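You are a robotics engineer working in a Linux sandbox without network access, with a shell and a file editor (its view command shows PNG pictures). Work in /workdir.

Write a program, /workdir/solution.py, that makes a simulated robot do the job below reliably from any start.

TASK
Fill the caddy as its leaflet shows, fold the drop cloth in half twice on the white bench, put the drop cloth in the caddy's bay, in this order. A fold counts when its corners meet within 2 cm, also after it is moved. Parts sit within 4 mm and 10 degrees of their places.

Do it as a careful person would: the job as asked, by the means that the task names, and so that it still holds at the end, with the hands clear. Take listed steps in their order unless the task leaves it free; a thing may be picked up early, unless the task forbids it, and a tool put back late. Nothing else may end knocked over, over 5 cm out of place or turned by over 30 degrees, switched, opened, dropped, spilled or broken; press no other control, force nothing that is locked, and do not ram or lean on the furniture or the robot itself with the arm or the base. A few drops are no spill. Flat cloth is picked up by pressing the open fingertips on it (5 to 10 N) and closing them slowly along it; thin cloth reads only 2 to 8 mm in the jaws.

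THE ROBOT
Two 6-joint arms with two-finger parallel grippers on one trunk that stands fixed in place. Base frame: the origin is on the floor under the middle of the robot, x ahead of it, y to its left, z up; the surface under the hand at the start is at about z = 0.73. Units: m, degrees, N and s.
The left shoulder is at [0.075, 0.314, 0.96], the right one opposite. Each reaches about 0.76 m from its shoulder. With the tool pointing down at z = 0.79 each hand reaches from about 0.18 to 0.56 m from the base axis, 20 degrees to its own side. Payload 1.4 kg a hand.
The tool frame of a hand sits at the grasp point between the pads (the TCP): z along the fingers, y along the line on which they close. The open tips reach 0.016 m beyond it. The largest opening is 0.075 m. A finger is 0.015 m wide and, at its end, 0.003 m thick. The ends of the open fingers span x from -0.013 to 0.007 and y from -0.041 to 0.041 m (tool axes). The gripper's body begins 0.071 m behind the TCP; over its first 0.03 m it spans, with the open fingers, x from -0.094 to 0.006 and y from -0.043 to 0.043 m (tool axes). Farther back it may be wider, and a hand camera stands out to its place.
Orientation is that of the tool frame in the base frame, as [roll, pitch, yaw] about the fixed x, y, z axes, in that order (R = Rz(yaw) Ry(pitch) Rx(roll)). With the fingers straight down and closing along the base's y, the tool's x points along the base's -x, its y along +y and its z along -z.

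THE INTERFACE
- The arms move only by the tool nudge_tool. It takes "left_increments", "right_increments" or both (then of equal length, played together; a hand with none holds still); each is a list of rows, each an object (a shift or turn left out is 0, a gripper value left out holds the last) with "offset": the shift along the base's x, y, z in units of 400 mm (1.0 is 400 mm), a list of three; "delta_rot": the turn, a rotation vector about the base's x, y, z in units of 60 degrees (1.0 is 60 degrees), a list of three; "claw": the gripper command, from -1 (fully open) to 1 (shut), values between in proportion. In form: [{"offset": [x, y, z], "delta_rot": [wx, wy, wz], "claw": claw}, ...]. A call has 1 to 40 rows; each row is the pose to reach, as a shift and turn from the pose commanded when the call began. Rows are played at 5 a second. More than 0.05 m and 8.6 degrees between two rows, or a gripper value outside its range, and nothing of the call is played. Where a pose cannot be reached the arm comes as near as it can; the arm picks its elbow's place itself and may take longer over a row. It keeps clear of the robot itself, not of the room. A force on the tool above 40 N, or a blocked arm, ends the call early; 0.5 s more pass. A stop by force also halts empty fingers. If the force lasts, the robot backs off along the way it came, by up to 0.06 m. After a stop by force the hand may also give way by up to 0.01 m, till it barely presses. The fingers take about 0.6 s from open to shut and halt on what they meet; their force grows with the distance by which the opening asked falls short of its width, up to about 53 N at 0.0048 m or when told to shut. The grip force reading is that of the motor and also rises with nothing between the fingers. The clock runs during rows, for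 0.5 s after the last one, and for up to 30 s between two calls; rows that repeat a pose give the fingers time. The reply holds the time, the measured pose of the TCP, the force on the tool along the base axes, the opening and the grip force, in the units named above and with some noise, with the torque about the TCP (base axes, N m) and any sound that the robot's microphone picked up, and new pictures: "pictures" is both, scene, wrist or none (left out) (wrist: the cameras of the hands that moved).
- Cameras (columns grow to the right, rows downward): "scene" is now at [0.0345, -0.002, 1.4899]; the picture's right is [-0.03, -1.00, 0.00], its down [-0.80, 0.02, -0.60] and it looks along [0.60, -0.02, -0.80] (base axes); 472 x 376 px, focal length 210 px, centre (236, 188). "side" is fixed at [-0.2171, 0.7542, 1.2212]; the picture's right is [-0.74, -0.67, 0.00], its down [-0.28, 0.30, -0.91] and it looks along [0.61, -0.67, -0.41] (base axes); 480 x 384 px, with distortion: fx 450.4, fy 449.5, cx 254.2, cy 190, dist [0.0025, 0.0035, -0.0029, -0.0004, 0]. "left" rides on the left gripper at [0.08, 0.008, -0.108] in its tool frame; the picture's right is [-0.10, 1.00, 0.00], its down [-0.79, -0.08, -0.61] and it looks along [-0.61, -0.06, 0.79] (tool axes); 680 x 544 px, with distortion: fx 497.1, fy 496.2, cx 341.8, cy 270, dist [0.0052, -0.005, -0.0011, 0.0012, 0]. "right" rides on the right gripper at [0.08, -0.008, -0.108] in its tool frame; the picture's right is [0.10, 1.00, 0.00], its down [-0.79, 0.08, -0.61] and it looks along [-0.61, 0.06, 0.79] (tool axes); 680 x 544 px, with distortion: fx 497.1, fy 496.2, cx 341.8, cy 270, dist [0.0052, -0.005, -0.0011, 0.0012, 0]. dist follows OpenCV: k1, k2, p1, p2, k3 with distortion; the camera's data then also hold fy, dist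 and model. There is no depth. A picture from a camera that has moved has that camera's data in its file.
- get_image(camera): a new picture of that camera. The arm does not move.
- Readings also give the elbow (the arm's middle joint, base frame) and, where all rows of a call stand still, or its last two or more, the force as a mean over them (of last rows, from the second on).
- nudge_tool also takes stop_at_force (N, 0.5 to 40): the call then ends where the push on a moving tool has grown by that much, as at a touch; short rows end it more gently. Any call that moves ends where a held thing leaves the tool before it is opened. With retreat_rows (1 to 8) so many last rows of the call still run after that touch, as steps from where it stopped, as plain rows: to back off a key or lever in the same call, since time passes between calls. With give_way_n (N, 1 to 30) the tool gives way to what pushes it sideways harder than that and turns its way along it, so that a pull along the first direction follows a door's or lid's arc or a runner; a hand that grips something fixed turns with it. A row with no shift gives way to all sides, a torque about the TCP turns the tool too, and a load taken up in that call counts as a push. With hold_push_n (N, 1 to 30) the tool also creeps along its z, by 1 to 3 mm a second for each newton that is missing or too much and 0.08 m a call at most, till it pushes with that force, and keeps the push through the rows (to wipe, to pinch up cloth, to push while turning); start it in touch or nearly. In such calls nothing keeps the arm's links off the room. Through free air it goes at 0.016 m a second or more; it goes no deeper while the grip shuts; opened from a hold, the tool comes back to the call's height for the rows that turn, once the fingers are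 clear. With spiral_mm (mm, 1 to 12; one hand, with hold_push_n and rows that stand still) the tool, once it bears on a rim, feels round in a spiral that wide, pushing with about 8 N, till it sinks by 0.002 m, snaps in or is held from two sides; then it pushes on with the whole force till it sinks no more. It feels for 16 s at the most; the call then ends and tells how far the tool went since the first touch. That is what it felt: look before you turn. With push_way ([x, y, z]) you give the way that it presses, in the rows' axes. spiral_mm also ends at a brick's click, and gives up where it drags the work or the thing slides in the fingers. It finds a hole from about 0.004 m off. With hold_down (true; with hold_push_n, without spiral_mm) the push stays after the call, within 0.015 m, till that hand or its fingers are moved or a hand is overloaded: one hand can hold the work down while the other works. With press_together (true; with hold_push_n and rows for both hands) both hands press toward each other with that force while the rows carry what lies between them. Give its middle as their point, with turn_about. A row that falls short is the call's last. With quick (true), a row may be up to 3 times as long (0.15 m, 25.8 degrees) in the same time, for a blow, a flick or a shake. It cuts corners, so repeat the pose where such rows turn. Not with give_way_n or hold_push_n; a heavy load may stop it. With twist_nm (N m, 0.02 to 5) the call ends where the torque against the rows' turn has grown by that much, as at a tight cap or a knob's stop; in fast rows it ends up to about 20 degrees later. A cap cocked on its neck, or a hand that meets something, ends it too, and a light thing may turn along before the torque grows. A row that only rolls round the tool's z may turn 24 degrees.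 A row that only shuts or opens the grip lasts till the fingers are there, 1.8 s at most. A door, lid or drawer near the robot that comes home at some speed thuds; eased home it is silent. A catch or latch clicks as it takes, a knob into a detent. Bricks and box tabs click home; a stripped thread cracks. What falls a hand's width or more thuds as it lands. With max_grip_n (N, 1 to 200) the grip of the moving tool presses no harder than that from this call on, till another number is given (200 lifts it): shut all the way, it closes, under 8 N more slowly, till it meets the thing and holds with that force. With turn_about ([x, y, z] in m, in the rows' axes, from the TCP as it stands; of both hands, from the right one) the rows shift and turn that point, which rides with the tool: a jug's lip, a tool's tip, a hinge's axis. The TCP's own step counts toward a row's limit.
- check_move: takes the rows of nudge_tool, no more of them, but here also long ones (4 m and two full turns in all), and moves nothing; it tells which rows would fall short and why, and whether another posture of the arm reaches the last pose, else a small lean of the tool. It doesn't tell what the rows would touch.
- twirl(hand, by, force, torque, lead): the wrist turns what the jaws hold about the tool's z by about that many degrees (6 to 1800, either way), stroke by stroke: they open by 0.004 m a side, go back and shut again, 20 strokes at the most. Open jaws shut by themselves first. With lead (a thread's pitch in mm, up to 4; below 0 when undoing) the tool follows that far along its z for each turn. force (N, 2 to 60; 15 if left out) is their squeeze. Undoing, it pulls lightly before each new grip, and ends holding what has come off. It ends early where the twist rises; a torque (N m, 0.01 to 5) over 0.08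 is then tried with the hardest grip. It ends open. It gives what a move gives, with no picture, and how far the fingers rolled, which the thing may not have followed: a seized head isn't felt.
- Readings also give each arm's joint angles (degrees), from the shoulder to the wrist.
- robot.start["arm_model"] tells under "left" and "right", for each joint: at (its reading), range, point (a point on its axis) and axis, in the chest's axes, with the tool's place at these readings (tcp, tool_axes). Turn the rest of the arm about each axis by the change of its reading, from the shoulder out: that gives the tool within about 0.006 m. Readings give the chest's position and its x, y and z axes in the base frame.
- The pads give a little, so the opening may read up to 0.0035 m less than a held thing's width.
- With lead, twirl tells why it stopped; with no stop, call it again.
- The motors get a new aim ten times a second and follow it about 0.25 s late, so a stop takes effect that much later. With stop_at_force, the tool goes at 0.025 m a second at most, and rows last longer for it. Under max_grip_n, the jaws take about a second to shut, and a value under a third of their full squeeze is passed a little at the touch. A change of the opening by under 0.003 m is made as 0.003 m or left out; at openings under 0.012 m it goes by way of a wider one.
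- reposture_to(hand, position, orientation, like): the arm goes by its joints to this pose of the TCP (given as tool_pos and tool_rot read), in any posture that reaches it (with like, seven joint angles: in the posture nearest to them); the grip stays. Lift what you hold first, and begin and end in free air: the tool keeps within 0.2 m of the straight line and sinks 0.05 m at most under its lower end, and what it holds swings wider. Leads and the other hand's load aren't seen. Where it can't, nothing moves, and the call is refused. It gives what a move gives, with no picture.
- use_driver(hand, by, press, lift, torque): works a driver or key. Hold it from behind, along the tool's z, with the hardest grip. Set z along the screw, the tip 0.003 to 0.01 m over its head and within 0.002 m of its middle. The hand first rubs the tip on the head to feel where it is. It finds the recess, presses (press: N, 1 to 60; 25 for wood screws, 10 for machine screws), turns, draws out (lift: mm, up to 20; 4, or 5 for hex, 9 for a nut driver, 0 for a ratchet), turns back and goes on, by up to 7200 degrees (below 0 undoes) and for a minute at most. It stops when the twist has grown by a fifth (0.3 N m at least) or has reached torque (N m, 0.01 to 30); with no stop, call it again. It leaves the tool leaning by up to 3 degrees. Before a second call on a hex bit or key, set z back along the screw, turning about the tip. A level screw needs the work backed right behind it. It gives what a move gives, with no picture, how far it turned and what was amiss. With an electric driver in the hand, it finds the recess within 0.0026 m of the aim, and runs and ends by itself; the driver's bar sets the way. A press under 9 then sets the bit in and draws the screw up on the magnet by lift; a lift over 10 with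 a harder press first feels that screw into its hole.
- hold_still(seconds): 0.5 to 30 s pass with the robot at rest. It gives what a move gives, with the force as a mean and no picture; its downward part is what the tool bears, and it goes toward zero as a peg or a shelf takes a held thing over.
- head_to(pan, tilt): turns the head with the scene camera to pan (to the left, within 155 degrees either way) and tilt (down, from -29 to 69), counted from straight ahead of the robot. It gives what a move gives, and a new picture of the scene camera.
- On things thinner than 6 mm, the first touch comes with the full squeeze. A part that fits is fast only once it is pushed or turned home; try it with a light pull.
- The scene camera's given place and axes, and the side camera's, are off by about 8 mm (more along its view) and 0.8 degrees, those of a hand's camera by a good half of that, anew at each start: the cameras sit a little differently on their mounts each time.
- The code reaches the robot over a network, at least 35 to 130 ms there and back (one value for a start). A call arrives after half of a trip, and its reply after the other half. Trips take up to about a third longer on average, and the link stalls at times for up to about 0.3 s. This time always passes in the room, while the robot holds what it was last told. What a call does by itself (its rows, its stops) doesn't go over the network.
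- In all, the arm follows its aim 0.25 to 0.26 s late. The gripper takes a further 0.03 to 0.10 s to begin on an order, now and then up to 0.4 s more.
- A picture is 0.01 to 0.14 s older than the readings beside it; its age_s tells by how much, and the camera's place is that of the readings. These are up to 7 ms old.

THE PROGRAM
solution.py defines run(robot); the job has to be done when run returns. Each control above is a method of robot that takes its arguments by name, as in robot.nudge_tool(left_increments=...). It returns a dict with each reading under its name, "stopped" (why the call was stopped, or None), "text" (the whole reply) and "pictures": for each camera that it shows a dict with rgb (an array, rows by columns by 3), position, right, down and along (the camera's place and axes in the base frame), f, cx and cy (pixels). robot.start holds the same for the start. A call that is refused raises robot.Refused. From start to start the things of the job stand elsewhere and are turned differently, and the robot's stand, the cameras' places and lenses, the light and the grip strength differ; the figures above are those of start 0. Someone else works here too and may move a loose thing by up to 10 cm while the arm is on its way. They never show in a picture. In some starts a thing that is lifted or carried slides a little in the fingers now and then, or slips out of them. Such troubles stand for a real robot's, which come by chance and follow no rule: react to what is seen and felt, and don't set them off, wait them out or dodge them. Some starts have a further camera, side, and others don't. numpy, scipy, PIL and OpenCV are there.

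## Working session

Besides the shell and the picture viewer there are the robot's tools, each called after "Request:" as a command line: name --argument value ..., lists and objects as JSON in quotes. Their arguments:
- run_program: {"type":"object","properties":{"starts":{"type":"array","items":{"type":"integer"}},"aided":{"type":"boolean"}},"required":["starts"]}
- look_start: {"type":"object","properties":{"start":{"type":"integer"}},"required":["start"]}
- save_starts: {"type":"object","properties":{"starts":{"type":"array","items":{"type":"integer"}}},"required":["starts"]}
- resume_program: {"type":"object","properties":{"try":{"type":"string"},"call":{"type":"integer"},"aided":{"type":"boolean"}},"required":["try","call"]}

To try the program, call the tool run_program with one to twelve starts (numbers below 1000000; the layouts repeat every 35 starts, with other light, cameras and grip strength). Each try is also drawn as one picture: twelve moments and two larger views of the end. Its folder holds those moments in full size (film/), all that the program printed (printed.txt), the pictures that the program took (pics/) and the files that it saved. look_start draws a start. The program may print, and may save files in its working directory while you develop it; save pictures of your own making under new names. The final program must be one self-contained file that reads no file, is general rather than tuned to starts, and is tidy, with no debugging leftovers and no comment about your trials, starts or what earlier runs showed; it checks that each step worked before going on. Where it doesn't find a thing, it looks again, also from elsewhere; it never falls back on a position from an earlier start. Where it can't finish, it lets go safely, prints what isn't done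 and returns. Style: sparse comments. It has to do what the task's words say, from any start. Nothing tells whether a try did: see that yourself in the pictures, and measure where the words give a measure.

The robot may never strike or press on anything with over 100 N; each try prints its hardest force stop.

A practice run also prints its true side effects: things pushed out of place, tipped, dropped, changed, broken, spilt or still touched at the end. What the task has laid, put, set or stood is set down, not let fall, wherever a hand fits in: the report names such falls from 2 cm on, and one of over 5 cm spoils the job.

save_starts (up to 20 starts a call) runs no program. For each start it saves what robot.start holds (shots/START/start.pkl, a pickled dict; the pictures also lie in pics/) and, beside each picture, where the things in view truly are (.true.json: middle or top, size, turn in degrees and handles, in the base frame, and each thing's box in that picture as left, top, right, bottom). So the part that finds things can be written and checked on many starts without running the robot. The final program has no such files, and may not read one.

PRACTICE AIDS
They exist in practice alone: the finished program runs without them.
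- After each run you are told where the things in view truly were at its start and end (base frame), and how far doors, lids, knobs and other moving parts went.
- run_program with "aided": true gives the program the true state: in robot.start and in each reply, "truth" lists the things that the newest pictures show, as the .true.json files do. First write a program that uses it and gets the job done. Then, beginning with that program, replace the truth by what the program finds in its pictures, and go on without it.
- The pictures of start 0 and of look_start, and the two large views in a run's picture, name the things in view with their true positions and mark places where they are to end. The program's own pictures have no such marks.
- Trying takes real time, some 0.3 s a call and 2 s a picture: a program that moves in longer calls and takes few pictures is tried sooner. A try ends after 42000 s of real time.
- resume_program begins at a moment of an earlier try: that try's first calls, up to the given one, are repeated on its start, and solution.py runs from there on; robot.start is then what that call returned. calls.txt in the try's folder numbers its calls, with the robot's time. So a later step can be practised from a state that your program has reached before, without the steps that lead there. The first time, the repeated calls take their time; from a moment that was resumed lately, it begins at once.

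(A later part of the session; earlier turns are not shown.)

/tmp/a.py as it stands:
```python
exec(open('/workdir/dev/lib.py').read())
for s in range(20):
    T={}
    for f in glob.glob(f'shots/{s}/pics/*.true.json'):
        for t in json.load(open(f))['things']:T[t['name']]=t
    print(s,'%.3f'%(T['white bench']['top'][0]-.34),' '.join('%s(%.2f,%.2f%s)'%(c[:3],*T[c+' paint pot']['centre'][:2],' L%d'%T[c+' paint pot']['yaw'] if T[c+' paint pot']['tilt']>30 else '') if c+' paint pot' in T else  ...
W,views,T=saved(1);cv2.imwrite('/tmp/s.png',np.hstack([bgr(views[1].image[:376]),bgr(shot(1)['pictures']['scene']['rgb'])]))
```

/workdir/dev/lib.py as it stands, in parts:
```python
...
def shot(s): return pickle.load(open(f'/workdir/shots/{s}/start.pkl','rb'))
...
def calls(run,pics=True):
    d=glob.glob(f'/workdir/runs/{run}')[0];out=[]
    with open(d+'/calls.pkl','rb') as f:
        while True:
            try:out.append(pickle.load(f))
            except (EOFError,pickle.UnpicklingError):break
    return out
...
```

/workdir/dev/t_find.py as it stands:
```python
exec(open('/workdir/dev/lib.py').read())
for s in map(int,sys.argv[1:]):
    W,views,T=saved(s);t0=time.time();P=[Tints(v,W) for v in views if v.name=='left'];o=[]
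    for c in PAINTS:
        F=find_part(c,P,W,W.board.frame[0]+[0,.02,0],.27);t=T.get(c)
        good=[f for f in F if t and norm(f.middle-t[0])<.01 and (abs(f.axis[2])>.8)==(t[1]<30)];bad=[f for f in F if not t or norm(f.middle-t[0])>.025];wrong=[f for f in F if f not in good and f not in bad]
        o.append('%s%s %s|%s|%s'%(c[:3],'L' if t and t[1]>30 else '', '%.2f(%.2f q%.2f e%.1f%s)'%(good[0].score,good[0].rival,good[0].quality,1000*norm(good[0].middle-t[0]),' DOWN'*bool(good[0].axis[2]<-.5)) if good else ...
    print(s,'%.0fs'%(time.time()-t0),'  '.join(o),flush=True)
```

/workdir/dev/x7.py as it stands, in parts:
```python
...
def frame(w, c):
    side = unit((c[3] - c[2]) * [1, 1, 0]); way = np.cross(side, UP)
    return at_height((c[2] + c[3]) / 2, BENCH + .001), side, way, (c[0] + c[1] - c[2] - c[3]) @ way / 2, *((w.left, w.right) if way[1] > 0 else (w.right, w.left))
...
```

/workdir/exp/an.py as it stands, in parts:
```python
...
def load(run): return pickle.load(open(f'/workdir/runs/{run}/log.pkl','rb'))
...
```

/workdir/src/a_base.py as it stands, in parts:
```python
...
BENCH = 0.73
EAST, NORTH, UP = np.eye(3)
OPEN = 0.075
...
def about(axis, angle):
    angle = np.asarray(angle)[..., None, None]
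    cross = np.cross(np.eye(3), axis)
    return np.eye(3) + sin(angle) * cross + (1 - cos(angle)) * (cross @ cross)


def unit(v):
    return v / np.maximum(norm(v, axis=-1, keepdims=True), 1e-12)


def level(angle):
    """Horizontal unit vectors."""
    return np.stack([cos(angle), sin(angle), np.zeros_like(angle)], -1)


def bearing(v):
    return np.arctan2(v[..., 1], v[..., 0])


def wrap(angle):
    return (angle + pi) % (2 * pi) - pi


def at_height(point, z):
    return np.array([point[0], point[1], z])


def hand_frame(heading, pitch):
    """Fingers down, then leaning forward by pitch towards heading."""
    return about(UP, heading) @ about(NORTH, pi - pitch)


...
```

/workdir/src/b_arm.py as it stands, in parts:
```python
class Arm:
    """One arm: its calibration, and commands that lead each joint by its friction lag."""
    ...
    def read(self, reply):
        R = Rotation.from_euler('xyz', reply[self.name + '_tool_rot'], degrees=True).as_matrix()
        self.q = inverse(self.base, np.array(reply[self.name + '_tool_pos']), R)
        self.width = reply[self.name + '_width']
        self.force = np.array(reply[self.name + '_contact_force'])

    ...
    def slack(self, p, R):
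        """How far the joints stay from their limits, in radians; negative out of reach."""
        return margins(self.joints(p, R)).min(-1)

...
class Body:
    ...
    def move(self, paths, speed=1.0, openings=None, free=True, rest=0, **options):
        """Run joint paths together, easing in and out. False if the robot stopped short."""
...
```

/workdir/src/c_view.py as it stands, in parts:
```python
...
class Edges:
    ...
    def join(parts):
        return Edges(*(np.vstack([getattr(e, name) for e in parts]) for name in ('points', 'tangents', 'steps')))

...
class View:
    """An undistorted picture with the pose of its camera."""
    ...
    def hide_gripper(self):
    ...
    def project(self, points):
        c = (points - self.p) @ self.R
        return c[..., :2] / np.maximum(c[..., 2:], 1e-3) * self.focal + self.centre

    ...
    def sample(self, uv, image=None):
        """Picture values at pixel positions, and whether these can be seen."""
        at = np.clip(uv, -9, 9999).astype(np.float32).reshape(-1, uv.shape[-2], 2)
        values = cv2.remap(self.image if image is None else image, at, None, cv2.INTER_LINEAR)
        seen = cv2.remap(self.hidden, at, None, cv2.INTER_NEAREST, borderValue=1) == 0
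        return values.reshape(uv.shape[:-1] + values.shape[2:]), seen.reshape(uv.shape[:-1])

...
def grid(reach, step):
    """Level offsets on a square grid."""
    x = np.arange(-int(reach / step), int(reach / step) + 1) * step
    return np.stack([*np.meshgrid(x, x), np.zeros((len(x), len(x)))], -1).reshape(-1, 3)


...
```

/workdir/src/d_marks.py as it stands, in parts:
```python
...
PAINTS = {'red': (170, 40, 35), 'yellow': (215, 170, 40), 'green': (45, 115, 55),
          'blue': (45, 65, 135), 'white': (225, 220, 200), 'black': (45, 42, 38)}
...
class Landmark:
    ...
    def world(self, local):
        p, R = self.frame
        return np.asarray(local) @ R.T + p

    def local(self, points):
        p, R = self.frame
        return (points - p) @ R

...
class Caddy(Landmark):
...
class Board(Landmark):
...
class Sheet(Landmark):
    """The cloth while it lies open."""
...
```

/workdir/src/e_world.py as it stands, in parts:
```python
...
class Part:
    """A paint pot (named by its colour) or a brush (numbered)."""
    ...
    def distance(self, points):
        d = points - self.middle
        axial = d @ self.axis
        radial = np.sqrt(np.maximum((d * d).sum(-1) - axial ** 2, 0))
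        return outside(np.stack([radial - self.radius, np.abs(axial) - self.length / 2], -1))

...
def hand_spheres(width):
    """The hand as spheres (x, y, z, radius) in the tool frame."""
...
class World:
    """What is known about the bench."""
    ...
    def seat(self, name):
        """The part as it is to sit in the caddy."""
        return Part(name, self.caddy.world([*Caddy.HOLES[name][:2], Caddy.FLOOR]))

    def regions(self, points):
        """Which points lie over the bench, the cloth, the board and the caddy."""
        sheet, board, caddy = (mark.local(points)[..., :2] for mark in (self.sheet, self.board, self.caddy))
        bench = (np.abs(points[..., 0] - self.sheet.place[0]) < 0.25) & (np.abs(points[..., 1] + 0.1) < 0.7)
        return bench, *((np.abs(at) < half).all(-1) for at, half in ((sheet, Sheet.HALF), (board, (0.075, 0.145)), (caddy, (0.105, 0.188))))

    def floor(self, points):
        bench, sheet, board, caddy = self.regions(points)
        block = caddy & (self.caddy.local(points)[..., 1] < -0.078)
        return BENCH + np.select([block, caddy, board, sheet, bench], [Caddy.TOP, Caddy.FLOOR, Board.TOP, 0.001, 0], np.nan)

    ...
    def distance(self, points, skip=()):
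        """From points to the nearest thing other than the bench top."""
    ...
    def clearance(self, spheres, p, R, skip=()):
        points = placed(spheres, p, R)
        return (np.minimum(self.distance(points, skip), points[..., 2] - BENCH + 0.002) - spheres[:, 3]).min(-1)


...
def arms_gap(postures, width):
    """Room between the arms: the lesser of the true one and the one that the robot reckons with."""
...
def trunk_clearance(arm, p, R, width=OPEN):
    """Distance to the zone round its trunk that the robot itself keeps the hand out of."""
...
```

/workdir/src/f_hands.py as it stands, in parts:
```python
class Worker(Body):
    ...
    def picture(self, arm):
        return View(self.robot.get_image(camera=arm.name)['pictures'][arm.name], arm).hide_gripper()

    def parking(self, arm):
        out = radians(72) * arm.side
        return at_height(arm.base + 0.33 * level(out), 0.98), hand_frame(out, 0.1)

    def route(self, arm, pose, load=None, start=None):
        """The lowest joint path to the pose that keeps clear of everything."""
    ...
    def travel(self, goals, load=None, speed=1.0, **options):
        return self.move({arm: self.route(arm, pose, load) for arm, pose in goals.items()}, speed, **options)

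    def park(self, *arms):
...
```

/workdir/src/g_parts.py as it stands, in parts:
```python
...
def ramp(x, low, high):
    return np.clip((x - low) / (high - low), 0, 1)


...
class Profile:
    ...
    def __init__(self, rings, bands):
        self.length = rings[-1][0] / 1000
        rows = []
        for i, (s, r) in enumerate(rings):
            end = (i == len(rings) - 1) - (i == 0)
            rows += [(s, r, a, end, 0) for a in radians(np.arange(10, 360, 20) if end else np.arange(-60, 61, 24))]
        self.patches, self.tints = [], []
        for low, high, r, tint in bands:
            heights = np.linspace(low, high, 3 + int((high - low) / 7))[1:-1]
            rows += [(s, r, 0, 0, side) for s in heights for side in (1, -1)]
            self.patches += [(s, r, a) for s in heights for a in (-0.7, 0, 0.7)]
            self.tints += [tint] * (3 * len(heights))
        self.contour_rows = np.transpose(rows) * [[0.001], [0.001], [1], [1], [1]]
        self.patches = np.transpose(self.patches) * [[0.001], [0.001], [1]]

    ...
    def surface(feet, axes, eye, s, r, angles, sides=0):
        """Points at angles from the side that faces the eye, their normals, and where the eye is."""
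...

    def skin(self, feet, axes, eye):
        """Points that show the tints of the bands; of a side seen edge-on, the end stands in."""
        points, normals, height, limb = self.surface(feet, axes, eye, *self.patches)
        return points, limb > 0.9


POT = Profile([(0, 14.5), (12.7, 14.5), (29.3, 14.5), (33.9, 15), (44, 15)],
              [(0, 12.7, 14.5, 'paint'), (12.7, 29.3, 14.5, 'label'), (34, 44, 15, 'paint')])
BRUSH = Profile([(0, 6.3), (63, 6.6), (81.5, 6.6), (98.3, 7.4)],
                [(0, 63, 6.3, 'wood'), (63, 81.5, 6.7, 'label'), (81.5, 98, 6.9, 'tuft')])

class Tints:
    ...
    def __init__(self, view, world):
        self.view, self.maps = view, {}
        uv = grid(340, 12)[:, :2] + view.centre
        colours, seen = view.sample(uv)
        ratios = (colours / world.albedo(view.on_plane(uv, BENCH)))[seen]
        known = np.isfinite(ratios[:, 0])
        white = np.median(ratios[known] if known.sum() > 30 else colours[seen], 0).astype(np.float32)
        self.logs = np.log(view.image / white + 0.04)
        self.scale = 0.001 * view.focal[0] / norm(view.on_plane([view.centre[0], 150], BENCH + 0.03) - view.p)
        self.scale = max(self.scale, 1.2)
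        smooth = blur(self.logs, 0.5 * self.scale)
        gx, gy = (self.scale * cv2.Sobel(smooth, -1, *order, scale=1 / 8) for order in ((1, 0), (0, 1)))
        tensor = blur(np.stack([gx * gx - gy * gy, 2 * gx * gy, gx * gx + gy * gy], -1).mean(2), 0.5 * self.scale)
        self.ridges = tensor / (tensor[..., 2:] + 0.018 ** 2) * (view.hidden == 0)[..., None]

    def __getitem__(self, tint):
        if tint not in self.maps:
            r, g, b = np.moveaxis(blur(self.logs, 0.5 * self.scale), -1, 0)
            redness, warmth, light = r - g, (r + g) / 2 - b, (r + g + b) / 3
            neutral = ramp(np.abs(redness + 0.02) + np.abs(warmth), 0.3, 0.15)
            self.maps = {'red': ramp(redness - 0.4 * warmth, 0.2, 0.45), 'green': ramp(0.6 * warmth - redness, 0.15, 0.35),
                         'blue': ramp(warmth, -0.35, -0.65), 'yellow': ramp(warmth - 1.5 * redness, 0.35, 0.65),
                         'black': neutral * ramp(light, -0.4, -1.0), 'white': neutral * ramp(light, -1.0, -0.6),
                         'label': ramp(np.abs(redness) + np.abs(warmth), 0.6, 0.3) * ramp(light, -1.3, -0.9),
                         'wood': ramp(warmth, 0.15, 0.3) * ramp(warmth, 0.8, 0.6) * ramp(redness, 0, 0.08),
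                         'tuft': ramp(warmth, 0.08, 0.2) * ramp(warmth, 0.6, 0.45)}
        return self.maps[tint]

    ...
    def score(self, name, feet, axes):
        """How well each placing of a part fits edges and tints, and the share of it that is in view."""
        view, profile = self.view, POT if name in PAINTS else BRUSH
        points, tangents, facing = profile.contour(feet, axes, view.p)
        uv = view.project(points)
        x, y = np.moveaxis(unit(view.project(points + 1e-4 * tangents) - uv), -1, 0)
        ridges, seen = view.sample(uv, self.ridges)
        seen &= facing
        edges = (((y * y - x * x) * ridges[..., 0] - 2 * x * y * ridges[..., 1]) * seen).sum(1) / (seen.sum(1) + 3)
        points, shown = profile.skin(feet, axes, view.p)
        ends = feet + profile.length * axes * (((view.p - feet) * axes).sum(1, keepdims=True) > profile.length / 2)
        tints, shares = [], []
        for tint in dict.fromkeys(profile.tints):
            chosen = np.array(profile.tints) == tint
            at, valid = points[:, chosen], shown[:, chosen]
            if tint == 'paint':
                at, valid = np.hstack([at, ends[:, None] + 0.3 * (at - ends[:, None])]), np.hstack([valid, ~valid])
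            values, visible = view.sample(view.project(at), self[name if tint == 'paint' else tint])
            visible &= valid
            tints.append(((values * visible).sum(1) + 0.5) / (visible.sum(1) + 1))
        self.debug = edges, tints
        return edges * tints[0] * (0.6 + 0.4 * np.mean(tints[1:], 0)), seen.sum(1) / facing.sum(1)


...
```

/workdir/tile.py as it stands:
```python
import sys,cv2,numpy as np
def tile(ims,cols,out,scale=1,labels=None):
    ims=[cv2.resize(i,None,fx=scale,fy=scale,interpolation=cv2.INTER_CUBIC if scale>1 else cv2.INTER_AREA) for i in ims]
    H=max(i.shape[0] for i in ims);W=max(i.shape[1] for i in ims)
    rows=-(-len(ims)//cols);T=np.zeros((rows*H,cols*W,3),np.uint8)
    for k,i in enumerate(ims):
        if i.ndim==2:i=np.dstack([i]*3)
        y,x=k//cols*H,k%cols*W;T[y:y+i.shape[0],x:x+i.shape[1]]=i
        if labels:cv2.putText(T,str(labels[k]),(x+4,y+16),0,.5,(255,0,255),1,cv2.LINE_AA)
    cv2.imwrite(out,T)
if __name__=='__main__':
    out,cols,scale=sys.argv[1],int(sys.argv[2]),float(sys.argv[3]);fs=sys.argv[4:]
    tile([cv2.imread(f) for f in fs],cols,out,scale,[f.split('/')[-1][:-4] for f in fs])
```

View /tmp/s.png

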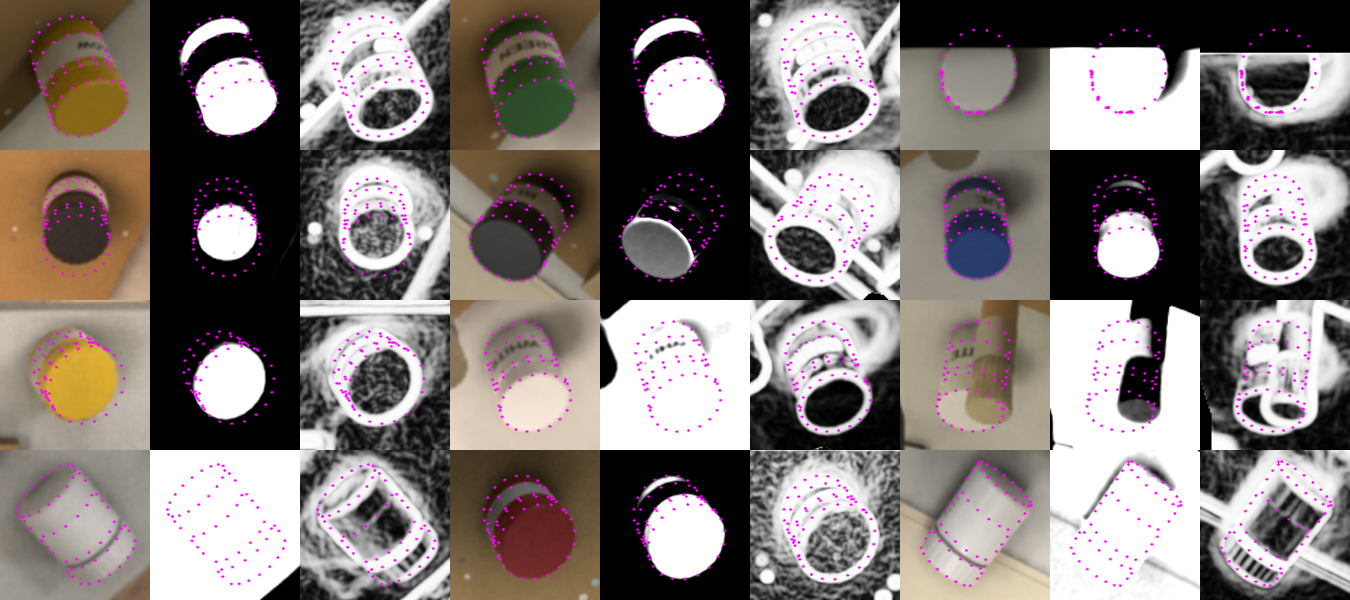

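```bash
cd /workdir && sed -i "s/T\['white bench'\]\['top'\]\[0\]-.34/T['drop cloth']['centre'][0]-.24/; s/range(20)/range(8,20)/" /tmp/a.py && OMP_NUM_THREADS=1 python /tmp/a.py
```

```text
8 0.205 red(0.31,0.42) yel(0.41,0.43) gre(0.59,0.28 L-83) blu(0.29,0.26) whi(0.55,0.40) bla(0.21,0.29)
9 0.222 red(0.35,0.36) yel(0.59,0.39) gre(0.47,0.30) blu(0.33,0.20) whi(0.63,0.30) bla(0.46,0.36)
10 0.216 red(0.43,0.43) yel(0.33,0.40) gre(0.46,0.20) blu(0.59,0.30) whi(0.60,0.21 L92) bla(0.21,0.22 L-87)
11 0.205 red(0.44,0.27) yel(0.42,0.16 L-5) gre(0.47,0.43) blu(0.34,0.42) whi(0.22,0.24) bla(0.59,0.33)
12 0.205 red(0.30,0.40) yel(0.25,0.28) gre(0.27,0.22) blu(0.57,0.37) whi(0.48,0.41) bla(0.55,0.24)
13 0.205 red(0.31,0.48) yel(0.39,0.37) gre(0.57,0.45) blu(0.57,0.37) whi(0.47,0.53) bla(0.43,0.32)
14 0.255 red(0.34,0.19) yel(0.36,0.38) gre(0.47,0.37 L-177) blu(0.28,0.24) whi(0.27,0.32) bla(0.64,0.28)
15 0.205 red(0.58,0.34 L93) yel(0.46,0.25) gre(0.35,0.42) blu(0.59,0.29) whi(0.47,0.43) bla(0.41,0.22)
16 0.205 red(0.58,0.35) yel(0.27,0.33) gre(0.41,0.37) blu(0.60,0.19) whi(0.40,0.25) bla(0.24,0.20)
17 0.255 red(0.43,0.42) yel(0.27,0.45) gre(0.60,0.43) blu(0.36,0.20 L9) whi(0.33,0.46) bla(0.27,0.19)
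18 0.255 red(0.39,0.20) yel(0.36,0.41 L-4) gre(0.61,0.23) blu(0.57,0.41) whi(0.48,0.43) bla(0.51,0.27)
19 0.220 red(0.22,0.27) yel(0.34,0.40) gre(0.58,0.29) blu(0.57,0.36) whi(0.21,0.22) bla(0.23,0.35 L-90)
```

View /tmp/s.png

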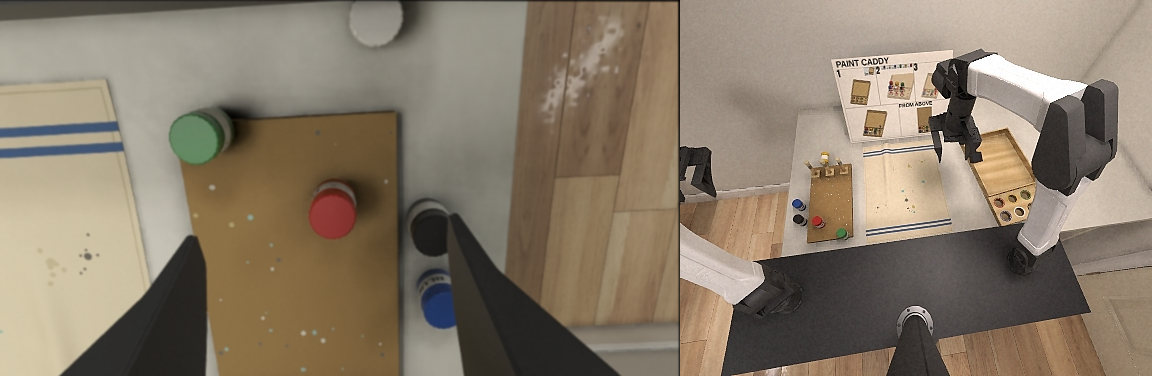

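```bash
cd /workdir && python - <<'EOF'
s=open('src/g_parts.py').read()
a=s.index('    def skin(self');b=s.index('POT = Profile')
s=s[:a]+'''    def skin(self, feet, axes, eye):
        """Points on the bands and on both ends, and which of them face the eye."""
        s, r, angles, ends = self.patches
        points, _, height, limb = self.surface(feet, axes, eye, s, r, angles)
        return points, np.where(ends != 0, ends * (height - s) > 0.3 * norm(eye - points, axis=-1), limb > 1.3)


'''+s[b:]
s=s.replace('''            self.patches += [(s, r, a) for s in heights for a in (-0.7, 0, 0.7)]
            self.tints += [tint] * (3 * len(heights))
''','''            self.patches += [(s, r, a, 0) for s in heights for a in (-0.7, 0, 0.7)]
            for end in [-1] * (low == 0) + [1] * (high == rings[-1][0]):
                self.patches += [(low if end < 0 else high, 0.8 * r, a, end) for a in np.arange(12) * pi / 6]
            self.tints += [tint] * (len(self.patches) - len(self.tints))
''').replace("np.transpose(self.patches) * [[0.001], [0.001], [1]]","np.transpose(self.patches) * [[0.001], [0.001], [1], [1]]").replace("(81.5, 98, 6.9","(81.5, 98.3, 6.9")
s=s.replace('''        self.ridges = tensor / (tensor[..., 2:] + 0.018 ** 2) * (view.hidden == 0)[..., None]
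''','''        crest = cv2.dilate(tensor[..., 2], cv2.getStructuringElement(cv2.MORPH_ELLIPSE, (int(3 * self.scale) | 1,) * 2))
        self.ridges = tensor * ((view.hidden == 0) / (np.sqrt(tensor[..., 2] * crest) + 0.018 ** 2))[..., None]
''')
a=s.index("            self.maps = {");b=s.index("                         'label'")
s=s[:a]+'''            self.maps = {'red': ramp(redness - 0.4 * warmth, 0.2, 0.45), 'green': ramp(0.2 * np.minimum(warmth, 0) * 3 - redness, 0.12, 0.3),
                         'blue': ramp(warmth - 0.25 * ramp(light, -0.8, -1.6), -0.35, -0.6),
                         'yellow': ramp(warmth - 1.5 * np.abs(redness), 0.35, 0.65),
                         'black': np.maximum(neutral * ramp(light, -0.2, -0.7), ramp(light, -1.5, -2) * ramp(np.abs(redness) + np.abs(warmth), 0.6, 0.4)),
                         'white': neutral * ramp(light, -1.0, -0.6),
'''+s[b:]
a=s.index("        ends = feet + profile.length");b=s.index("        self.debug")
s=s[:a]+'''        uv, tints = view.project(points), []
        for tint in dict.fromkeys(profile.tints):
            chosen = np.array(profile.tints) == tint
            values, visible = view.sample(uv[:, chosen], self[name if tint == 'paint' else tint])
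            visible &= shown[:, chosen]
            tints.append(((values * visible).sum(1) + 0.5) / (visible.sum(1) + 1))
'''+s[b:]
s=s.replace("shares = []","").replace("(0.6 + 0.4 * np.mean(tints[1:], 0))","(0.7 + 0.3 * np.mean(tints[1:], 0))")
open('src/g_parts.py','w').write(s)
EOF
export OMP_NUM_THREADS=1; (python dev/t_find.py 0 1 2 3 4 5 & python dev/t_find.py 6 7 9 12 13; wait)
```

```text
6 38s red 0.42(0.41 q0.51 e0.8)||  yel 0.23(0.19 q0.53 e1.6)||  gre 0.26(0.25 q0.41 e1.3)||  blu 0.29(0.28 q0.47 e0.9)||  whi 0.18(0.20 q0.39 e1.0)|0.06|0.08  bla 0.36(0.33 q0.52 e0.8)||
0 39s redL 0.42(0.23 q0.58 e4.0)||0.07  yel 0.43(0.40 q0.51 e1.0)|0.08|  gre 0.26(0.23 q0.42 e0.8)||  blu 0.40(0.43 q0.51 e1.5)||  whi 0.15(0.17 q0.35 e1.1)||0.09  bla 0.42(0.41 q0.56 e1.8)|0.10|
1 38s red 0.24(0.22 q0.41 e0.9)||  yelL 0.24(0.22 q0.45 e0.9)||  gre 0.18(0.20 q0.36 e3.5)||  blu 0.32(0.31 q0.48 e1.2)||  whi NONE||0.38  bla 0.39(0.38 q0.48 e1.5)|0.05|0.06
7 39s red 0.29(0.26 q0.48 e1.2)||  yel 0.29(0.21 q0.49 e0.8)||  gre 0.29(0.28 q0.46 e1.2)||  blu 0.32(0.34 q0.50 e1.3)||  whi 0.28(0.28 q0.34 e2.4)|0.06|0.11  bla 0.12(0.13 q0.42 e1.0)||0.08
2 37s redL 0.28(0.22 q0.39 e1.7)||  yel 0.43(0.37 q0.47 e0.8)||  greL 0.42(0.25 q0.54 e1.8)||0.09  blu 0.27(0.24 q0.60 e1.3)||  whi 0.25(0.26 q0.41 e1.3)|0.07|0.10  bla 0.32(0.33 q0.38 e1.2)||0.06
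9 36s red 0.30(0.30 q0.44 e1.7)||  yel 0.31(0.29 q0.43 e1.0)||  gre 0.33(0.35 q0.45 e1.4)||  blu 0.26(0.28 q0.51 e0.7)||  whi 0.15(0.17 q0.38 e1.5)|0.05|0.09  bla 0.38(0.37 q0.46 e1.2)||
3 39s red 0.29(0.29 q0.39 e1.4)||  yel 0.28(0.27 q0.43 e1.0)||  gre 0.25(0.25 q0.42 e1.0)||  blu 0.38(0.37 q0.46 e1.2)||  whiL 0.12(0.09 q0.24 e5.1)|0.12|0.09  bla 0.31(0.33 q0.40 e3.5)||
12 40s red 0.29(0.26 q0.43 e1.2)||  yel 0.12(0.14 q0.37 e1.3)||  gre 0.21(0.25 q0.38 e2.5)||  blu 0.35(0.34 q0.48 e1.9)||  whi 0.27(0.30 q0.42 e0.6)|0.09|0.10  bla 0.25(0.23 q0.46 e1.6)||
4 30s red 0.29(0.28 q0.47 e1.5)||  yel 0.25(0.22 q0.43 e0.7)||  gre 0.32(0.33 q0.47 e1.9)||  blu 0.24(0.20 q0.56 e0.3)||  whiL 0.18(0.17 q0.36 e2.5)|0.15|0.10  blaL 0.37(0.27 q0.44 e0.9)||
13 30s red 0.31(0.29 q0.44 e0.7)||  yel 0.39(0.37 q0.46 e1.1)||  gre 0.27(0.28 q0.41 e0.9)||  blu 0.21(0.18 q0.40 e1.3)||  whi 0.29(0.30 q0.35 e1.2)|0.06|0.08  bla 0.20(0.18 q0.40 e1.1)||
5 38s red 0.32(0.31 q0.39 e0.4)||0.05  yel 0.26(0.19 q0.41 e1.2)||  greL 0.24(0.17 q0.42 e1.1)||  blu 0.38(0.35 q0.47 e1.0)||  whi 0.21(0.15 q0.35 e4.8)|0.06|0.06  bla 0.22(0.21 q0.48 e0.7)||
```

```bash
cd /workdir && cat > src/h_grasp.py <<'EOF'


# -------------------------------------------------------------------- grasps

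SPINS = radians(np.arange(0, 360, 10))


def grips(part):
    """Ways to hold the part, each as the part in the tool frame."""
    ways = []
    for pitch in np.arange(-90, 91, 5):
        axis = hand_frame(0, radians(pitch)).T @ UP
        spots = ((0.038, 0.003), (0.039, 0.007)) if part.is_pot else ((0.07, 0.004), (0.054, 0.004), (0.04, 0.004))
        ways += [Part(part.name, depth * UP - height * axis, axis) for height, depth in spots
                 if abs(pitch) <= 60 or not part.upright]
    return ways


def frame_along(axis, side):
    x = unit(np.cross(side, axis))
    return np.c_[x, np.cross(axis, x), axis]


def holding(held, target, spins):
    """Tool poses that put the held part on the target, turned about its axis."""
    side = NORTH if abs(target.axis[2]) > 0.7 else UP
    R = frame_along(target.axis, side) @ about(UP, spins) @ frame_along(held.axis, NORTH).T
    return target.foot - R @ held.foot, R


def way_in(R):
    """The direction from which a hand comes to its grasp."""
    return unit(UP - R[..., 2])


def comfort(world, arm, helds, target, gap, lift=0.025):
    """For each grip and spin how much room the arm has at the target, in metres; negative if it has none."""
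    p, R = (np.array(a) for a in zip(*(holding(held, target, SPINS) for held in helds)))
    stations = [p, p + lift * UP, p + 0.05 * way_in(R)]
    room = np.minimum(0.1 * (np.min([arm.slack(at, R) for at in stations], 0) - 0.04), 0.012)
    room[(R[..., 2, 2] > -0.45) | (np.abs(bearing(p - arm.base)) > 1.9)] = -1
    width = 2 * (target.radius + gap)
    for at in stations:
        ok = room > 0
        room[ok] = np.minimum(room[ok], world.clearance(hand_spheres(width), at[ok], R[ok], (target.name,)) - 0.002)
        ok = room > 0
        room[ok] = np.minimum(room[ok], trunk_clearance(arm, at[ok], R[ok], width) - 0.003)
    askew = np.abs(wrap(bearing(np.cross(R[..., 1], UP)) - bearing(p - arm.base)))
    return np.where(room > 0, room + 0.02 - 0.006 * (1 + R[..., 2, 2]) - 0.002 * askew, -1)


def resting_places(world, part, wish, count, axis=UP):
    """Free and flat places near the wished one."""
    spots = at_height(wish, 0) + grid(0.14, 0.02)
    around = world.floor(spots[:, None] + (0.022 if axis[2] else part.length / 2 + 0.01) * level(np.arange(8) * pi / 4))
    spots[:, 2] = around[:, 0]
    free = world.distance(spots + 0.035 * UP * (spots[:, 2:] < BENCH + 0.02) + 0.02 * UP, (part.name,))
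    flat = (np.ptp(around, axis=1) < 0.0005) & (world.sheet.local(spots)[:, 0] < 0.1) & ~world.regions(spots)[3]
    cost = np.where(flat & (free > 0.04), norm((spots - wish)[:, :2], axis=1) - 2 * np.minimum(free, 0.055), np.inf)
    places = []
    while len(places) < count and cost.min() < np.inf:
        spot = spots[cost.argmin()]
        places.append(Part(part.name, spot if axis[2] else spot + part.radius * UP - axis * part.length / 2, axis))
        cost[norm(spots - spot, axis=1) < 0.05] = np.inf
    return places


def best_moves(world, arms, part):
    """Moves as (arm, grip, spin at the part, target), those that get it farthest first."""
    helds = grips(part)
    picks = {arm: comfort(world, arm, helds, part, 0.007) for arm in arms}
    ready = [arm for arm in arms if picks[arm].max() > 0]
    middle = np.array([0.34, 0, 0])
    stages = [lambda arm: [world.seat(part.name)],
              lambda arm: resting_places(world, part, middle, 3),
              lambda arm: resting_places(world, part, arm.base + 0.3 * level(-0.6 * arm.side), 4),
              lambda arm: [place for way in (0.6, 1.4, 2.2, -1.4) for place in resting_places(
                  world, part, arm.base + 0.36 * level(-0.6 * arm.side), 2, level((way - 0.6) * arm.side))]]
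    for stage, targets in enumerate(stages):
        options = []
        for arm in ready:
            usable = np.flatnonzero(picks[arm].max(1) > 0)
            for target in targets(arm):
                if stage and norm(target.middle - part.middle) < 0.06 and target.axis @ part.axis > 0.8:
                    continue
                puts = comfort(world, arm, [helds[i] for i in usable], target, 0.004 if stage == 0 else 0.007).max(1)
                for i, put in zip(usable[puts > 0], puts[puts > 0]):
                    value = picks[arm][i].max() + put + 2 * min(picks[arm][i].max(), put)
                    options.append((value, arm, helds[i], SPINS[picks[arm][i].argmax()], target))
        for _, *move in sorted(options, key=lambda option: -option[0])[:6]:
            yield stage, *move
EOF
cat > dev/t_plan.py <<'EOF'
exec(open('/workdir/dev/lib.py').read())
def layout(s):
    T={}
    for f in glob.glob(f'/workdir/shots/{s}/pics/*.true.json'):
        for t in json.load(open(f))['things']:T[t['name']]=t
    oc=np.array(T['drop cloth']['own_corners']);c=T['paint caddy'];b=T['brown project board']
    W=World(Caddy([*c['centre'][:2],radians(c['yaw'])]),Board([*b['centre'][:2],radians(b['yaw'])]),Sheet([*oc.mean(0)[:2],bearing(oc[3]+oc[2]-oc[0]-oc[1])]))
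    for c in PAINTS:
        t=T.get(c+' paint pot',dict(centre=[.173,.31,.752],tilt=0,yaw=0));ax=UP if t['tilt']<30 else level(radians(t['yaw']-90))*FLIP
        W.parts[c]=Part(c,np.array(t['centre'])-.022*ax,ax)
    return W
FLIP=int(os.environ.get('FLIP',1))
if __name__=='__main__':
  for s in map(int,sys.argv[1:]):
    W=layout(s);st=shot(s);arms=[Arm(h,st) for h in ('left','right')];o=[];t0=time.time()
    for group in (list(PAINTS),[0,1,2]):
        todo=list(group);stuck=0
        while todo and stuck<len(todo):
            n=todo.pop(0);txt=''
            for k in range(4):
                m=next(best_moves(W,arms,W.parts[n]),None)
                if m is None:txt+='X';break
                stage,arm,held,spin,target=m;txt+='%s%d:%d '%(arm.name[0],stage,round(np.degrees(np.arctan2(-held.axis[0],-held.axis[2]))));W.parts[n]=target
                if stage==0:break
            o.append(f'{str(n)[:3]} {txt}'.strip())
            if m is None or stage:todo.append(n);stuck+=1
            else:stuck=0
        if todo:o.append('FAIL')
    print(s,'%.0fs'%(time.time()-t0),'|'.join(o),flush=True)
EOF
export OMP_NUM_THREADS=1; (python dev/t_plan.py 0 1 2 3 4 5 6 7 8 9 & python dev/t_plan.py 10 11 12 13 14 15 16 17 18 19; wait) | sort -n
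```

```text
0 6s red r0:-45|yel l0:55|gre l0:45|blu l0:55|whi l0:50|bla l0:35|0 l0:40|1 l0:40|2 l0:40
1 14s red r0:35|yel X|gre r0:-20|blu l0:55|whi X|bla r0:50|yel X|whi X|FAIL|0 l1:0 r0:0|1 r0:60|2 r0:40
2 35s red X|yel l1:25 r0:0|gre l1:-55 r0:0|blu r0:30|whi r0:55|bla l1:10 r0:5|red X|FAIL|0 l1:10 r0:0|1 l1:10 r0:40|2 l1:10 r0:40
3 31s red l1:0 r0:15|yel l1:40 r0:15|gre l1:25 r0:15|blu r0:40|whi l1:55 r0:25|bla r0:55|0 l1:5 r0:15|1 r0:60|2 r0:50
4 10s red l0:40|yel l0:35|gre l0:40|blu l0:-35|whi l0:60|bla r0:-50|0 l0:45|1 l0:35|2 l0:40
5 31s red l1:0 r0:20|yel l1:0 r0:5|gre l1:-60 r0:0|blu l1:10 r0:20|whi r0:40|bla l0:45|0 l0:45|1 l0:40|2 l0:40
6 34s red r0:55|yel r0:45|gre l1:15 r0:0|blu r0:55|whi r0:60|bla r0:40|0 l1:10 r0:5|1 l1:5 r0:20|2 l0:55
7 21s red l0:30|yel l0:40|gre l0:50|blu l0:20|whi l0:50|bla r0:20|0 l1:0 r0:0|1 r0:60|2 r0:50
8 21s red l0:20|yel l0:30|gre l3:-80 l0:50|blu l0:15|whi l0:25|bla r0:50|0 l1:5 r0:0|1 l0:55|2 l0:50
9 29s red l0:35|yel l0:45|gre r0:60|blu r0:25|whi l0:50|bla l0:50|0 l1:10 r0:0|1 l1:5 r0:35|2 r0:55
10 6s red l0:15|yel l0:30|gre l0:40|blu l0:15|whi X|bla X|FAIL|0 l0:55|1 l0:50|2 l0:50
11 27s red r0:50|yel l0:55|gre l1:0 r0:0|blu l0:35|whi r0:-30|bla l1:15 r0:0|0 l1:0 r0:0|1 l1:0 r0:10|2 r0:50
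12 21s red l0:40|yel r0:35|gre r0:20|blu l0:30|whi l0:40|bla l0:55|0 l1:0 r0:0|1 l1:0 r0:40|2 r0:50
13 10s red l0:45|yel l0:35|gre l0:30|blu l0:35|whi l0:25|bla l0:20|0 l0:30|1 l0:35|2 l0:35
14 38s red r0:20|yel l0:60|gre l1:55 r0:0|blu r0:25|whi r0:40|bla l1:40 r0:0|0 l1:10 r0:0|1 l1:5 r0:30|2 r0:55
15 46s red X|yel r0:50|gre l1:0 r0:0|blu l1:35 r0:0|whi l1:0 r0:0|bla r0:35|red X|FAIL|0 l1:0 r0:5|1 l1:0 r0:10|2 r0:55
16 35s red l1:10 r0:15|yel r0:50|gre l1:0 r0:15|blu l1:20 r0:30|whi r0:40|bla r0:35|0 l1:0 r0:15|1 r0:45|2 r0:35
17 11s red l0:45|yel l0:40|gre l0:40|blu l0:60|whi l0:30|bla r0:15|0 l0:45|1 l0:35|2 l0:30
18 35s red r0:30|yel l1:-55 r0:15|gre l1:20 r0:0|blu l1:10 r0:25|whi l1:0 r0:15|bla r0:60|0 l1:10 r0:5|1 l0:60|2 l0:55
19 33s red r0:55|yel l1:0 r0:10|gre l1:30 r0:0|blu l1:15 r0:25|whi r0:50|bla X|FAIL|0 l1:0 r0:0|1 l0:60|2 l0:50
```

```bash
cd /workdir && grep -h -m3 -A3 "reach" runs/004_start0/printed.txt | head -30 | cut -c1-400; ls exp; python - <<'EOF'
exec(open('/workdir/dev/lib.py').read())
C=calls('013_start1')
for n,k,r in C[5:40]:
    if n=='nudge_tool' and r['stopped']: print(r['text']);break
print(C[3][2]['text'][:1500])
EOF
```

```text
a1.py
a10.py
a2.pkl
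a2.py
a2lib.py
a3.py
a4.pkl
a4.py
a5.py
a6.py
a7.py
a8.py
a9.py
an.py
e1.py
e2.py
e3.py
kin0.py
xl.py
time: 11.6
left_tool_pos: [0.3932, 0.1392, 0.7965]
left_tool_rot: [179.8, 15.0, 88.3]
left_contact_force: [0.5, 0.0, 2.8]
left_wrist_torque: [0.04, 0.03, 0.06]
left_width: 0.0419
left_grip_force: 0.0
left_joint angles: [25.7, 30.6, 0.0, 108.3, 34.7, 76.4, -65.2]
left_elbow: [0.1989, 0.233, 1.1869]
right_tool_pos: [0.3927, -0.1813, 0.7964]
right_tool_rot: [179.0, 13.0, -90.1]
right_contact_force: [-0.2, -0.5, 2.0]
right_wrist_torque: [-0.08, 0.01, -0.06]
right_width: 0.0419
right_grip_force: 0.1
right_joint angles: [20.3, 29.2, 0.0, 110.5, 36.6, 77.4, -69.3]
right_elbow: [0.2, -0.2481, 1.1901]
left joints allow a turn about the tool's z of: [50.0, -190.0]
right joints allow a turn about the tool's z of: [200.0, -40.0]
chest position: [-0.0001, -0.0001, 0.9599]
chest axes: [[1.0, 0.0, 0.0], [0.0, 1.0, 0.0], [0.0, 0.0, 1.0]]
head pan, tilt: [0.0, 60.0]
```

```bash
cd /workdir && grep -n -B3 -A8 "check_move" exp/e3.py | head -60; ls runs/004_start0; head -c 1500 runs/004_start0/printed.txt; head -c 900 runs/006_start13/printed.txt
```

```text
5-        x.go(h,[.35,-.25,.9],ori(0,0),hold=1)
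6-        x.go('left',[.35,.35,.95],ori(0,0),hold=1)
7-        def probe(h,p,R):
8:            r=robot.check_move(**{h+'_increments':x.rows(h,p,R,step=.03,dstep=8)[:40]});return r
9-        r=probe(h,[.1,-.1,.8],ori(0,0));print(r.keys(),r['text'],file=f)
10-        r=probe(h,[.3,-.1,.8],ori(0,0));print(r.keys(),r['text'],file=f)
11-        for y in (-.45,-.3,-.1):
12-          for z in (.75,.8,.9,1.0):
13-            for head,pitch in ((0,0),(0,20),(0,40),(90,0),(90,30),(-90,0)):
14-                lo,hi=.1,.4
15-                for k in range(6):
16-                    m=(lo+hi)/2
17-                    p0,R0=x.pose(h);rows=[{'offset':list((np.array([xx,y,z])-p0)/.4),'delta_rot':list(np.degrees(lg(ori(head,pitch)@R0.T))/60)} for xx in (.4,m)]
18:                    t=robot.check_move(right_increments=rows)['text']
19-                    if 'row 2' in t or 'rows' in t and 'short' in t:lo=m;why=t
20-                    else:hi=m
21-                print('PR',y,z,head,pitch,round(hi,3),why[:160].replace('\n',' '),file=f,flush=True)
22-        return
23-    x.go(h,[.42,-.25,.9],ori(10,15),hold=1);x.go(h,[.42,-.25,.86],ori(10,15),hold=1)
24-    def step(d,n,tag,hold=0):
25-        for i in range(n):
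26-            x.call(tag=tag,right_increments=[{'offset':list(np.array(d)/400)}]*(1+hold));l=x.last
calls.txt
film
film.png
log.txt
pics
printed.txt
solution.py
ERR
```

```bash
cd /workdir && for f in runs/004_start*/log.txt; do grep -m2 -A2 dict_keys $f | cut -c1-700; grep '^PR' $f | cut -c1-150 | sed -n '1p;2p;4p;25,36p'; done
```

```text
dict_keys(['stopped', 'text', 'right hand would fall short', 'pictures']) right hand would fall short: row 8, 9, 10, 11 (row 8: the arm would meet the robot's body; short by 0.006 m and 0.0 degrees; no clear posture reaches the last pose from here)
dict_keys(['stopped', 'text', 'every row is in reach', 'pictures']) every row is in reach
PR -0.45 0.75 0 0 0.17 right hand would fall short: row 2 (row 2: the arm would meet the robot's body; short by 0.009 m and 0.0 degrees; no clear posture reaches the last pose from he
PR -0.45 0.75 0 20 0.198 right hand would fall short: row 2 (row 2: the arm would meet the robot's body; short by 0.005 m and 0.0 degrees; no clear posture reaches the last pose from he
PR -0.45 0.75 0 0 0.17 right hand would fall short: row 2 (row 2: the arm would meet the robot's body; short by 0.009 m and 0.0 degrees; no clear post
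PR -0.45 0.75 0 20 0.198 right hand would fall short: row 2 (row 2: the arm would meet the robot's body; short by 0.005 m and 0.0 degrees; no clear po
PR -0.45 0.75 90 0 0.259 right hand would fall short: row 2 (row 2: joint 6 at its end (1 is at the shoulder); short by 0.01 m and 0.0 degrees; no cle
PR -0.3 0.75 0 0 0.259 right hand would fall short: row 2 (row 2: the arm would meet the robot's body; short by 0.007 m and 0.0 degrees; no clear post
PR -0.3 0.75 0 20 0.306 right hand would fall short: row 2 (row 2: the arm would meet the robot's body; short by 0.005 m and 0.0 degrees; no clear pos
PR -0.3 0.75 0 40 0.32 right hand would fall short: row 2 (row 2: the arm would meet the robot's body; short by 0.004 m and 0.0 degrees; no clear post
PR -0.3 0.75 90 0 0.227 right hand would fall short: row 2 (row 2: the arm would meet the robot's body; short by 0.007 m and 0.0 degrees; no clear pos
PR -0.3 0.75 90 30 0.227 right hand would fall short: row 2 (row 2: the arm would meet the robot's body; short by 0.007 m and 0.0 degrees; no clear po
PR -0.3 0.75 -90 0 0.227 right hand would fall short: row 2 (row 2: the arm would meet the robot's body; short by 0.005 m and 0.0 degrees; no clear po
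PR -0.3 0.8 0 0 0.212 right hand would fall short: row 2 (row 2: the arm would meet the robot's body; short by 0.004 m and 0.0 degrees; no clear postu
PR -0.3 0.8 0 20 0.241 right hand would fall short: row 2 (row 2: the arm would meet the robot's body; short by 0.008 m and 0.0 degrees; no clear post
PR -0.3 0.8 0 40 0.325 right hand would fall short: row 2 (row 2: the arm would meet the robot's body; short by 0.004 m and 0.0 degrees; no clear post
PR -0.3 0.8 90 0 0.227 right hand would fall short: row 2 (row 2: the arm would meet the robot's body; short by 0.007 m and 0.0 degrees; no clear post
PR -0.3 0.8 90 30 0.227 right hand would fall short: row 2 (row 2: the arm would meet the robot's body; short by 0.007 m and 0.0 degrees; no clear pos
PR -0.3 0.8 -90 0 0.227 right hand would fall short: row 2 (row 2: the arm would meet the robot's body; short by 0.005 m and 0.0 degrees; no clear pos
```

```bash
cd /workdir && python - <<'EOF'
s=open('src/f_hands.py').read()
s=s.replace('''        return self.move({arm: self.route(arm, pose, load) for arm, pose in goals.items()}, speed, **options)
''','''        paths = {arm: self.route(arm, pose, load) for arm, pose in goals.items()}
        for idle in set(self.arms) - set(goals):
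            if arms_gap({**paths, idle: idle.q}, OPEN).min() < 0.06:
                self.move({idle: self.route(idle, self.parking(idle))})
        return self.move(paths, speed, **options)
''')
s=s.replace('''        return View(self.robot.get_image(camera=arm.name)['pictures'][arm.name], arm).hide_gripper()
''','''        """What the arm's camera shows now."""
        pictures = self.reply.get('pictures') or {}
        if arm.name not in pictures:
            pictures = self.robot.get_image(camera=arm.name)['pictures']
        return View(pictures[arm.name], arm).hide_gripper()
''')
open('src/f_hands.py','w').write(s)
s=open('src/h_grasp.py').read()
a=s.index('def grips');b=s.index('def frame_along')
s=s[:a]+'''def grips(part):
    """Ways to hold the part, each as the part in the tool frame."""
    ways = []
    for pitch in np.arange(-60, 61, 5) if part.upright else np.arange(-180, 180, 7.5):
        axis = hand_frame(0, radians(pitch)).T @ UP
        spots = ((0.038, 0.003), (0.039, 0.007)) if part.is_pot else ((0.07, 0.004), (0.054, 0.004))
        if abs(pitch) > 60:
            spots = [(part.length / 2, depth) for depth in (0.003, 0.008)]
        ways += [Part(part.name, depth * UP - height * axis, axis) for height, depth in spots]
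    return ways


'''+s[b:]
a=s.index('def best_moves')
s=s[:a]+'''def best_moves(world, part, picks):
    """Where a part had best go next. For each arm, picks holds grips and how good each is.

    Gives moves as (stage, arm, grip, target, spin); stage 0 is into the caddy.
    """
    stages = [lambda arm: [world.seat(part.name)],
              lambda arm: resting_places(world, part, np.array([0.34, 0, 0]), 3),
              lambda arm: resting_places(world, part, arm.base + 0.3 * level(-0.6 * arm.side), 4),
              lambda arm: [place for way in (0, 0.8, 1.6, -2) for place in resting_places(
                  world, part, arm.base + 0.36 * level(-0.6 * arm.side), 2, level(way * arm.side))]]
    for stage, targets in enumerate(stages):
        options = []
        for arm, ways in picks.items():
            ways = [(held, value) for held, value in ways if value > 0 and (stage or -0.62 < held.axis[0] < 0.6)]
            for target in targets(arm) if ways else ():
                if stage and norm(target.middle - part.middle) < 0.06 and target.axis @ part.axis > 0.8:
                    continue
                puts = comfort(world, arm, [held for held, _ in ways], target, 0.007 if stage else 0.004)
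                options += [(value + put.max() + 2 * min(value, put.max()), arm, held, target, SPINS[put.argmax()])
                            for (held, value), put in zip(ways, puts) if put.max() > 0]
        if options:
            return stage, *max(options, key=lambda option: option[0])[1:]
    return None


def plan_move(world, arms, part):
    helds = grips(part)
    return best_moves(world, part, {arm: list(zip(helds, comfort(world, arm, helds, part, 0.007).max(1))) for arm in arms})
'''
open('src/h_grasp.py','w').write(s)
s=open('dev/t_plan.py').read()
s=s.replace("next(best_moves(W,arms,W.parts[n]),None)","plan_move(W,arms,W.parts[n])").replace("held,spin,target=m","held,target,spin=m")
open('dev/t_plan.py','w').write(s)
EOF
export OMP_NUM_THREADS=1; (python dev/t_plan.py 0 1 2 3 4 5 6 7 8 9 & python dev/t_plan.py 10 11 12 13 14 15 16 17 18 19; wait) | sort -n | sed 's/l1:[0-9]* r0:[0-9]*/ok/g'
```

```text
0 29s red ok|yel ok|gre ok|blu ok|whi ok|bla l0:35|0 l0:35|1 l0:35|2 l0:30
1 42s red r0:35|yel l3:113 l3:90 ok-5|gre r0:-20|blu ok-20|whi X|bla ok|whi X|FAIL|0 ok|1 ok|2 ok
2 57s red l3:113 r3:90 l3:90 r3:90|yel ok|gre l1:-52 r0:0|blu r0:30|whi ok|bla ok|red l3:90 r3:90 l3:90 r3:90|FAIL|0 ok|1 ok|2 ok
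3 52s red ok|yel ok|gre ok|blu ok|whi ok|bla ok|0 ok|1 ok|2 ok
4 27s red ok|yel l0:35|gre l0:35|blu l0:-35|whi ok|bla r1:-45 r0:0|0 ok|1 l0:35|2 l0:35
5 54s red ok|yel ok|gre l1:-60 r0:0|blu ok|whi ok|bla ok|0 ok|1 ok-5|2 l0:35
6 49s red ok|yel l1:-10 r0:0|gre ok|blu ok|whi ok|bla r0:35|0 ok|1 ok|2 ok
7 28s red l0:30|yel ok|gre ok|blu l0:20|whi l0:35|bla r0:20|0 ok|1 ok|2 ok
8 23s red l0:20|yel l0:30|gre l3:-75 l1:-52 r0:0|blu l0:15|whi l0:25|bla l1:-35 r0:-5|0 ok|1 ok|2 ok
9 35s red l0:35|yel ok|gre ok|blu r0:25|whi ok|bla ok|0 ok|1 ok|2 ok
10 39s red l0:15|yel l0:30|gre ok|blu l0:15|whi l3:128 r3:90 r3:90 r1:60|bla l3:-120 r1:-45 r0:-10|whi r0:-10|0 ok|1 ok|2 ok
11 45s red ok|yel ok-5|gre ok|blu l0:35|whi r0:-30|bla ok|0 ok|1 ok|2 ok
12 40s red l0:35|yel r0:35|gre r0:20|blu l0:30|whi ok|bla ok|0 ok|1 ok|2 ok
13 16s red ok|yel l0:35|gre l0:30|blu l0:35|whi l0:25|bla l0:20|0 l0:30|1 l0:35|2 l0:35
14 50s red r0:20|yel ok|gre ok|blu r0:25|whi l1:-10 r0:0|bla ok|0 ok|1 ok|2 ok
15 61s red l3:128 r3:90 l3:90 r3:90|yel ok|gre ok|blu ok|whi ok|bla r0:35|red l3:90 r3:90 l3:90 r3:90|FAIL|0 ok|1 ok|2 ok
16 47s red ok|yel l1:-10 r0:15|gre ok|blu ok|whi ok|bla r0:35|0 ok|1 ok|2 r0:35
17 25s red ok|yel l1:-5 r0:0|gre ok|blu ok|whi l0:30|bla r0:15|0 ok|1 l0:35|2 l0:30
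18 33s red r0:30|yel l1:-52 r0:15|gre ok|blu ok|whi ok|bla ok|0 ok|1 ok|2 ok
19 34s red l1:-25 r0:25|yel ok|gre ok|blu ok|whi r0:-35|bla l3:-113 l1:-52 r0:5|0 ok|1 ok|2 ok
```

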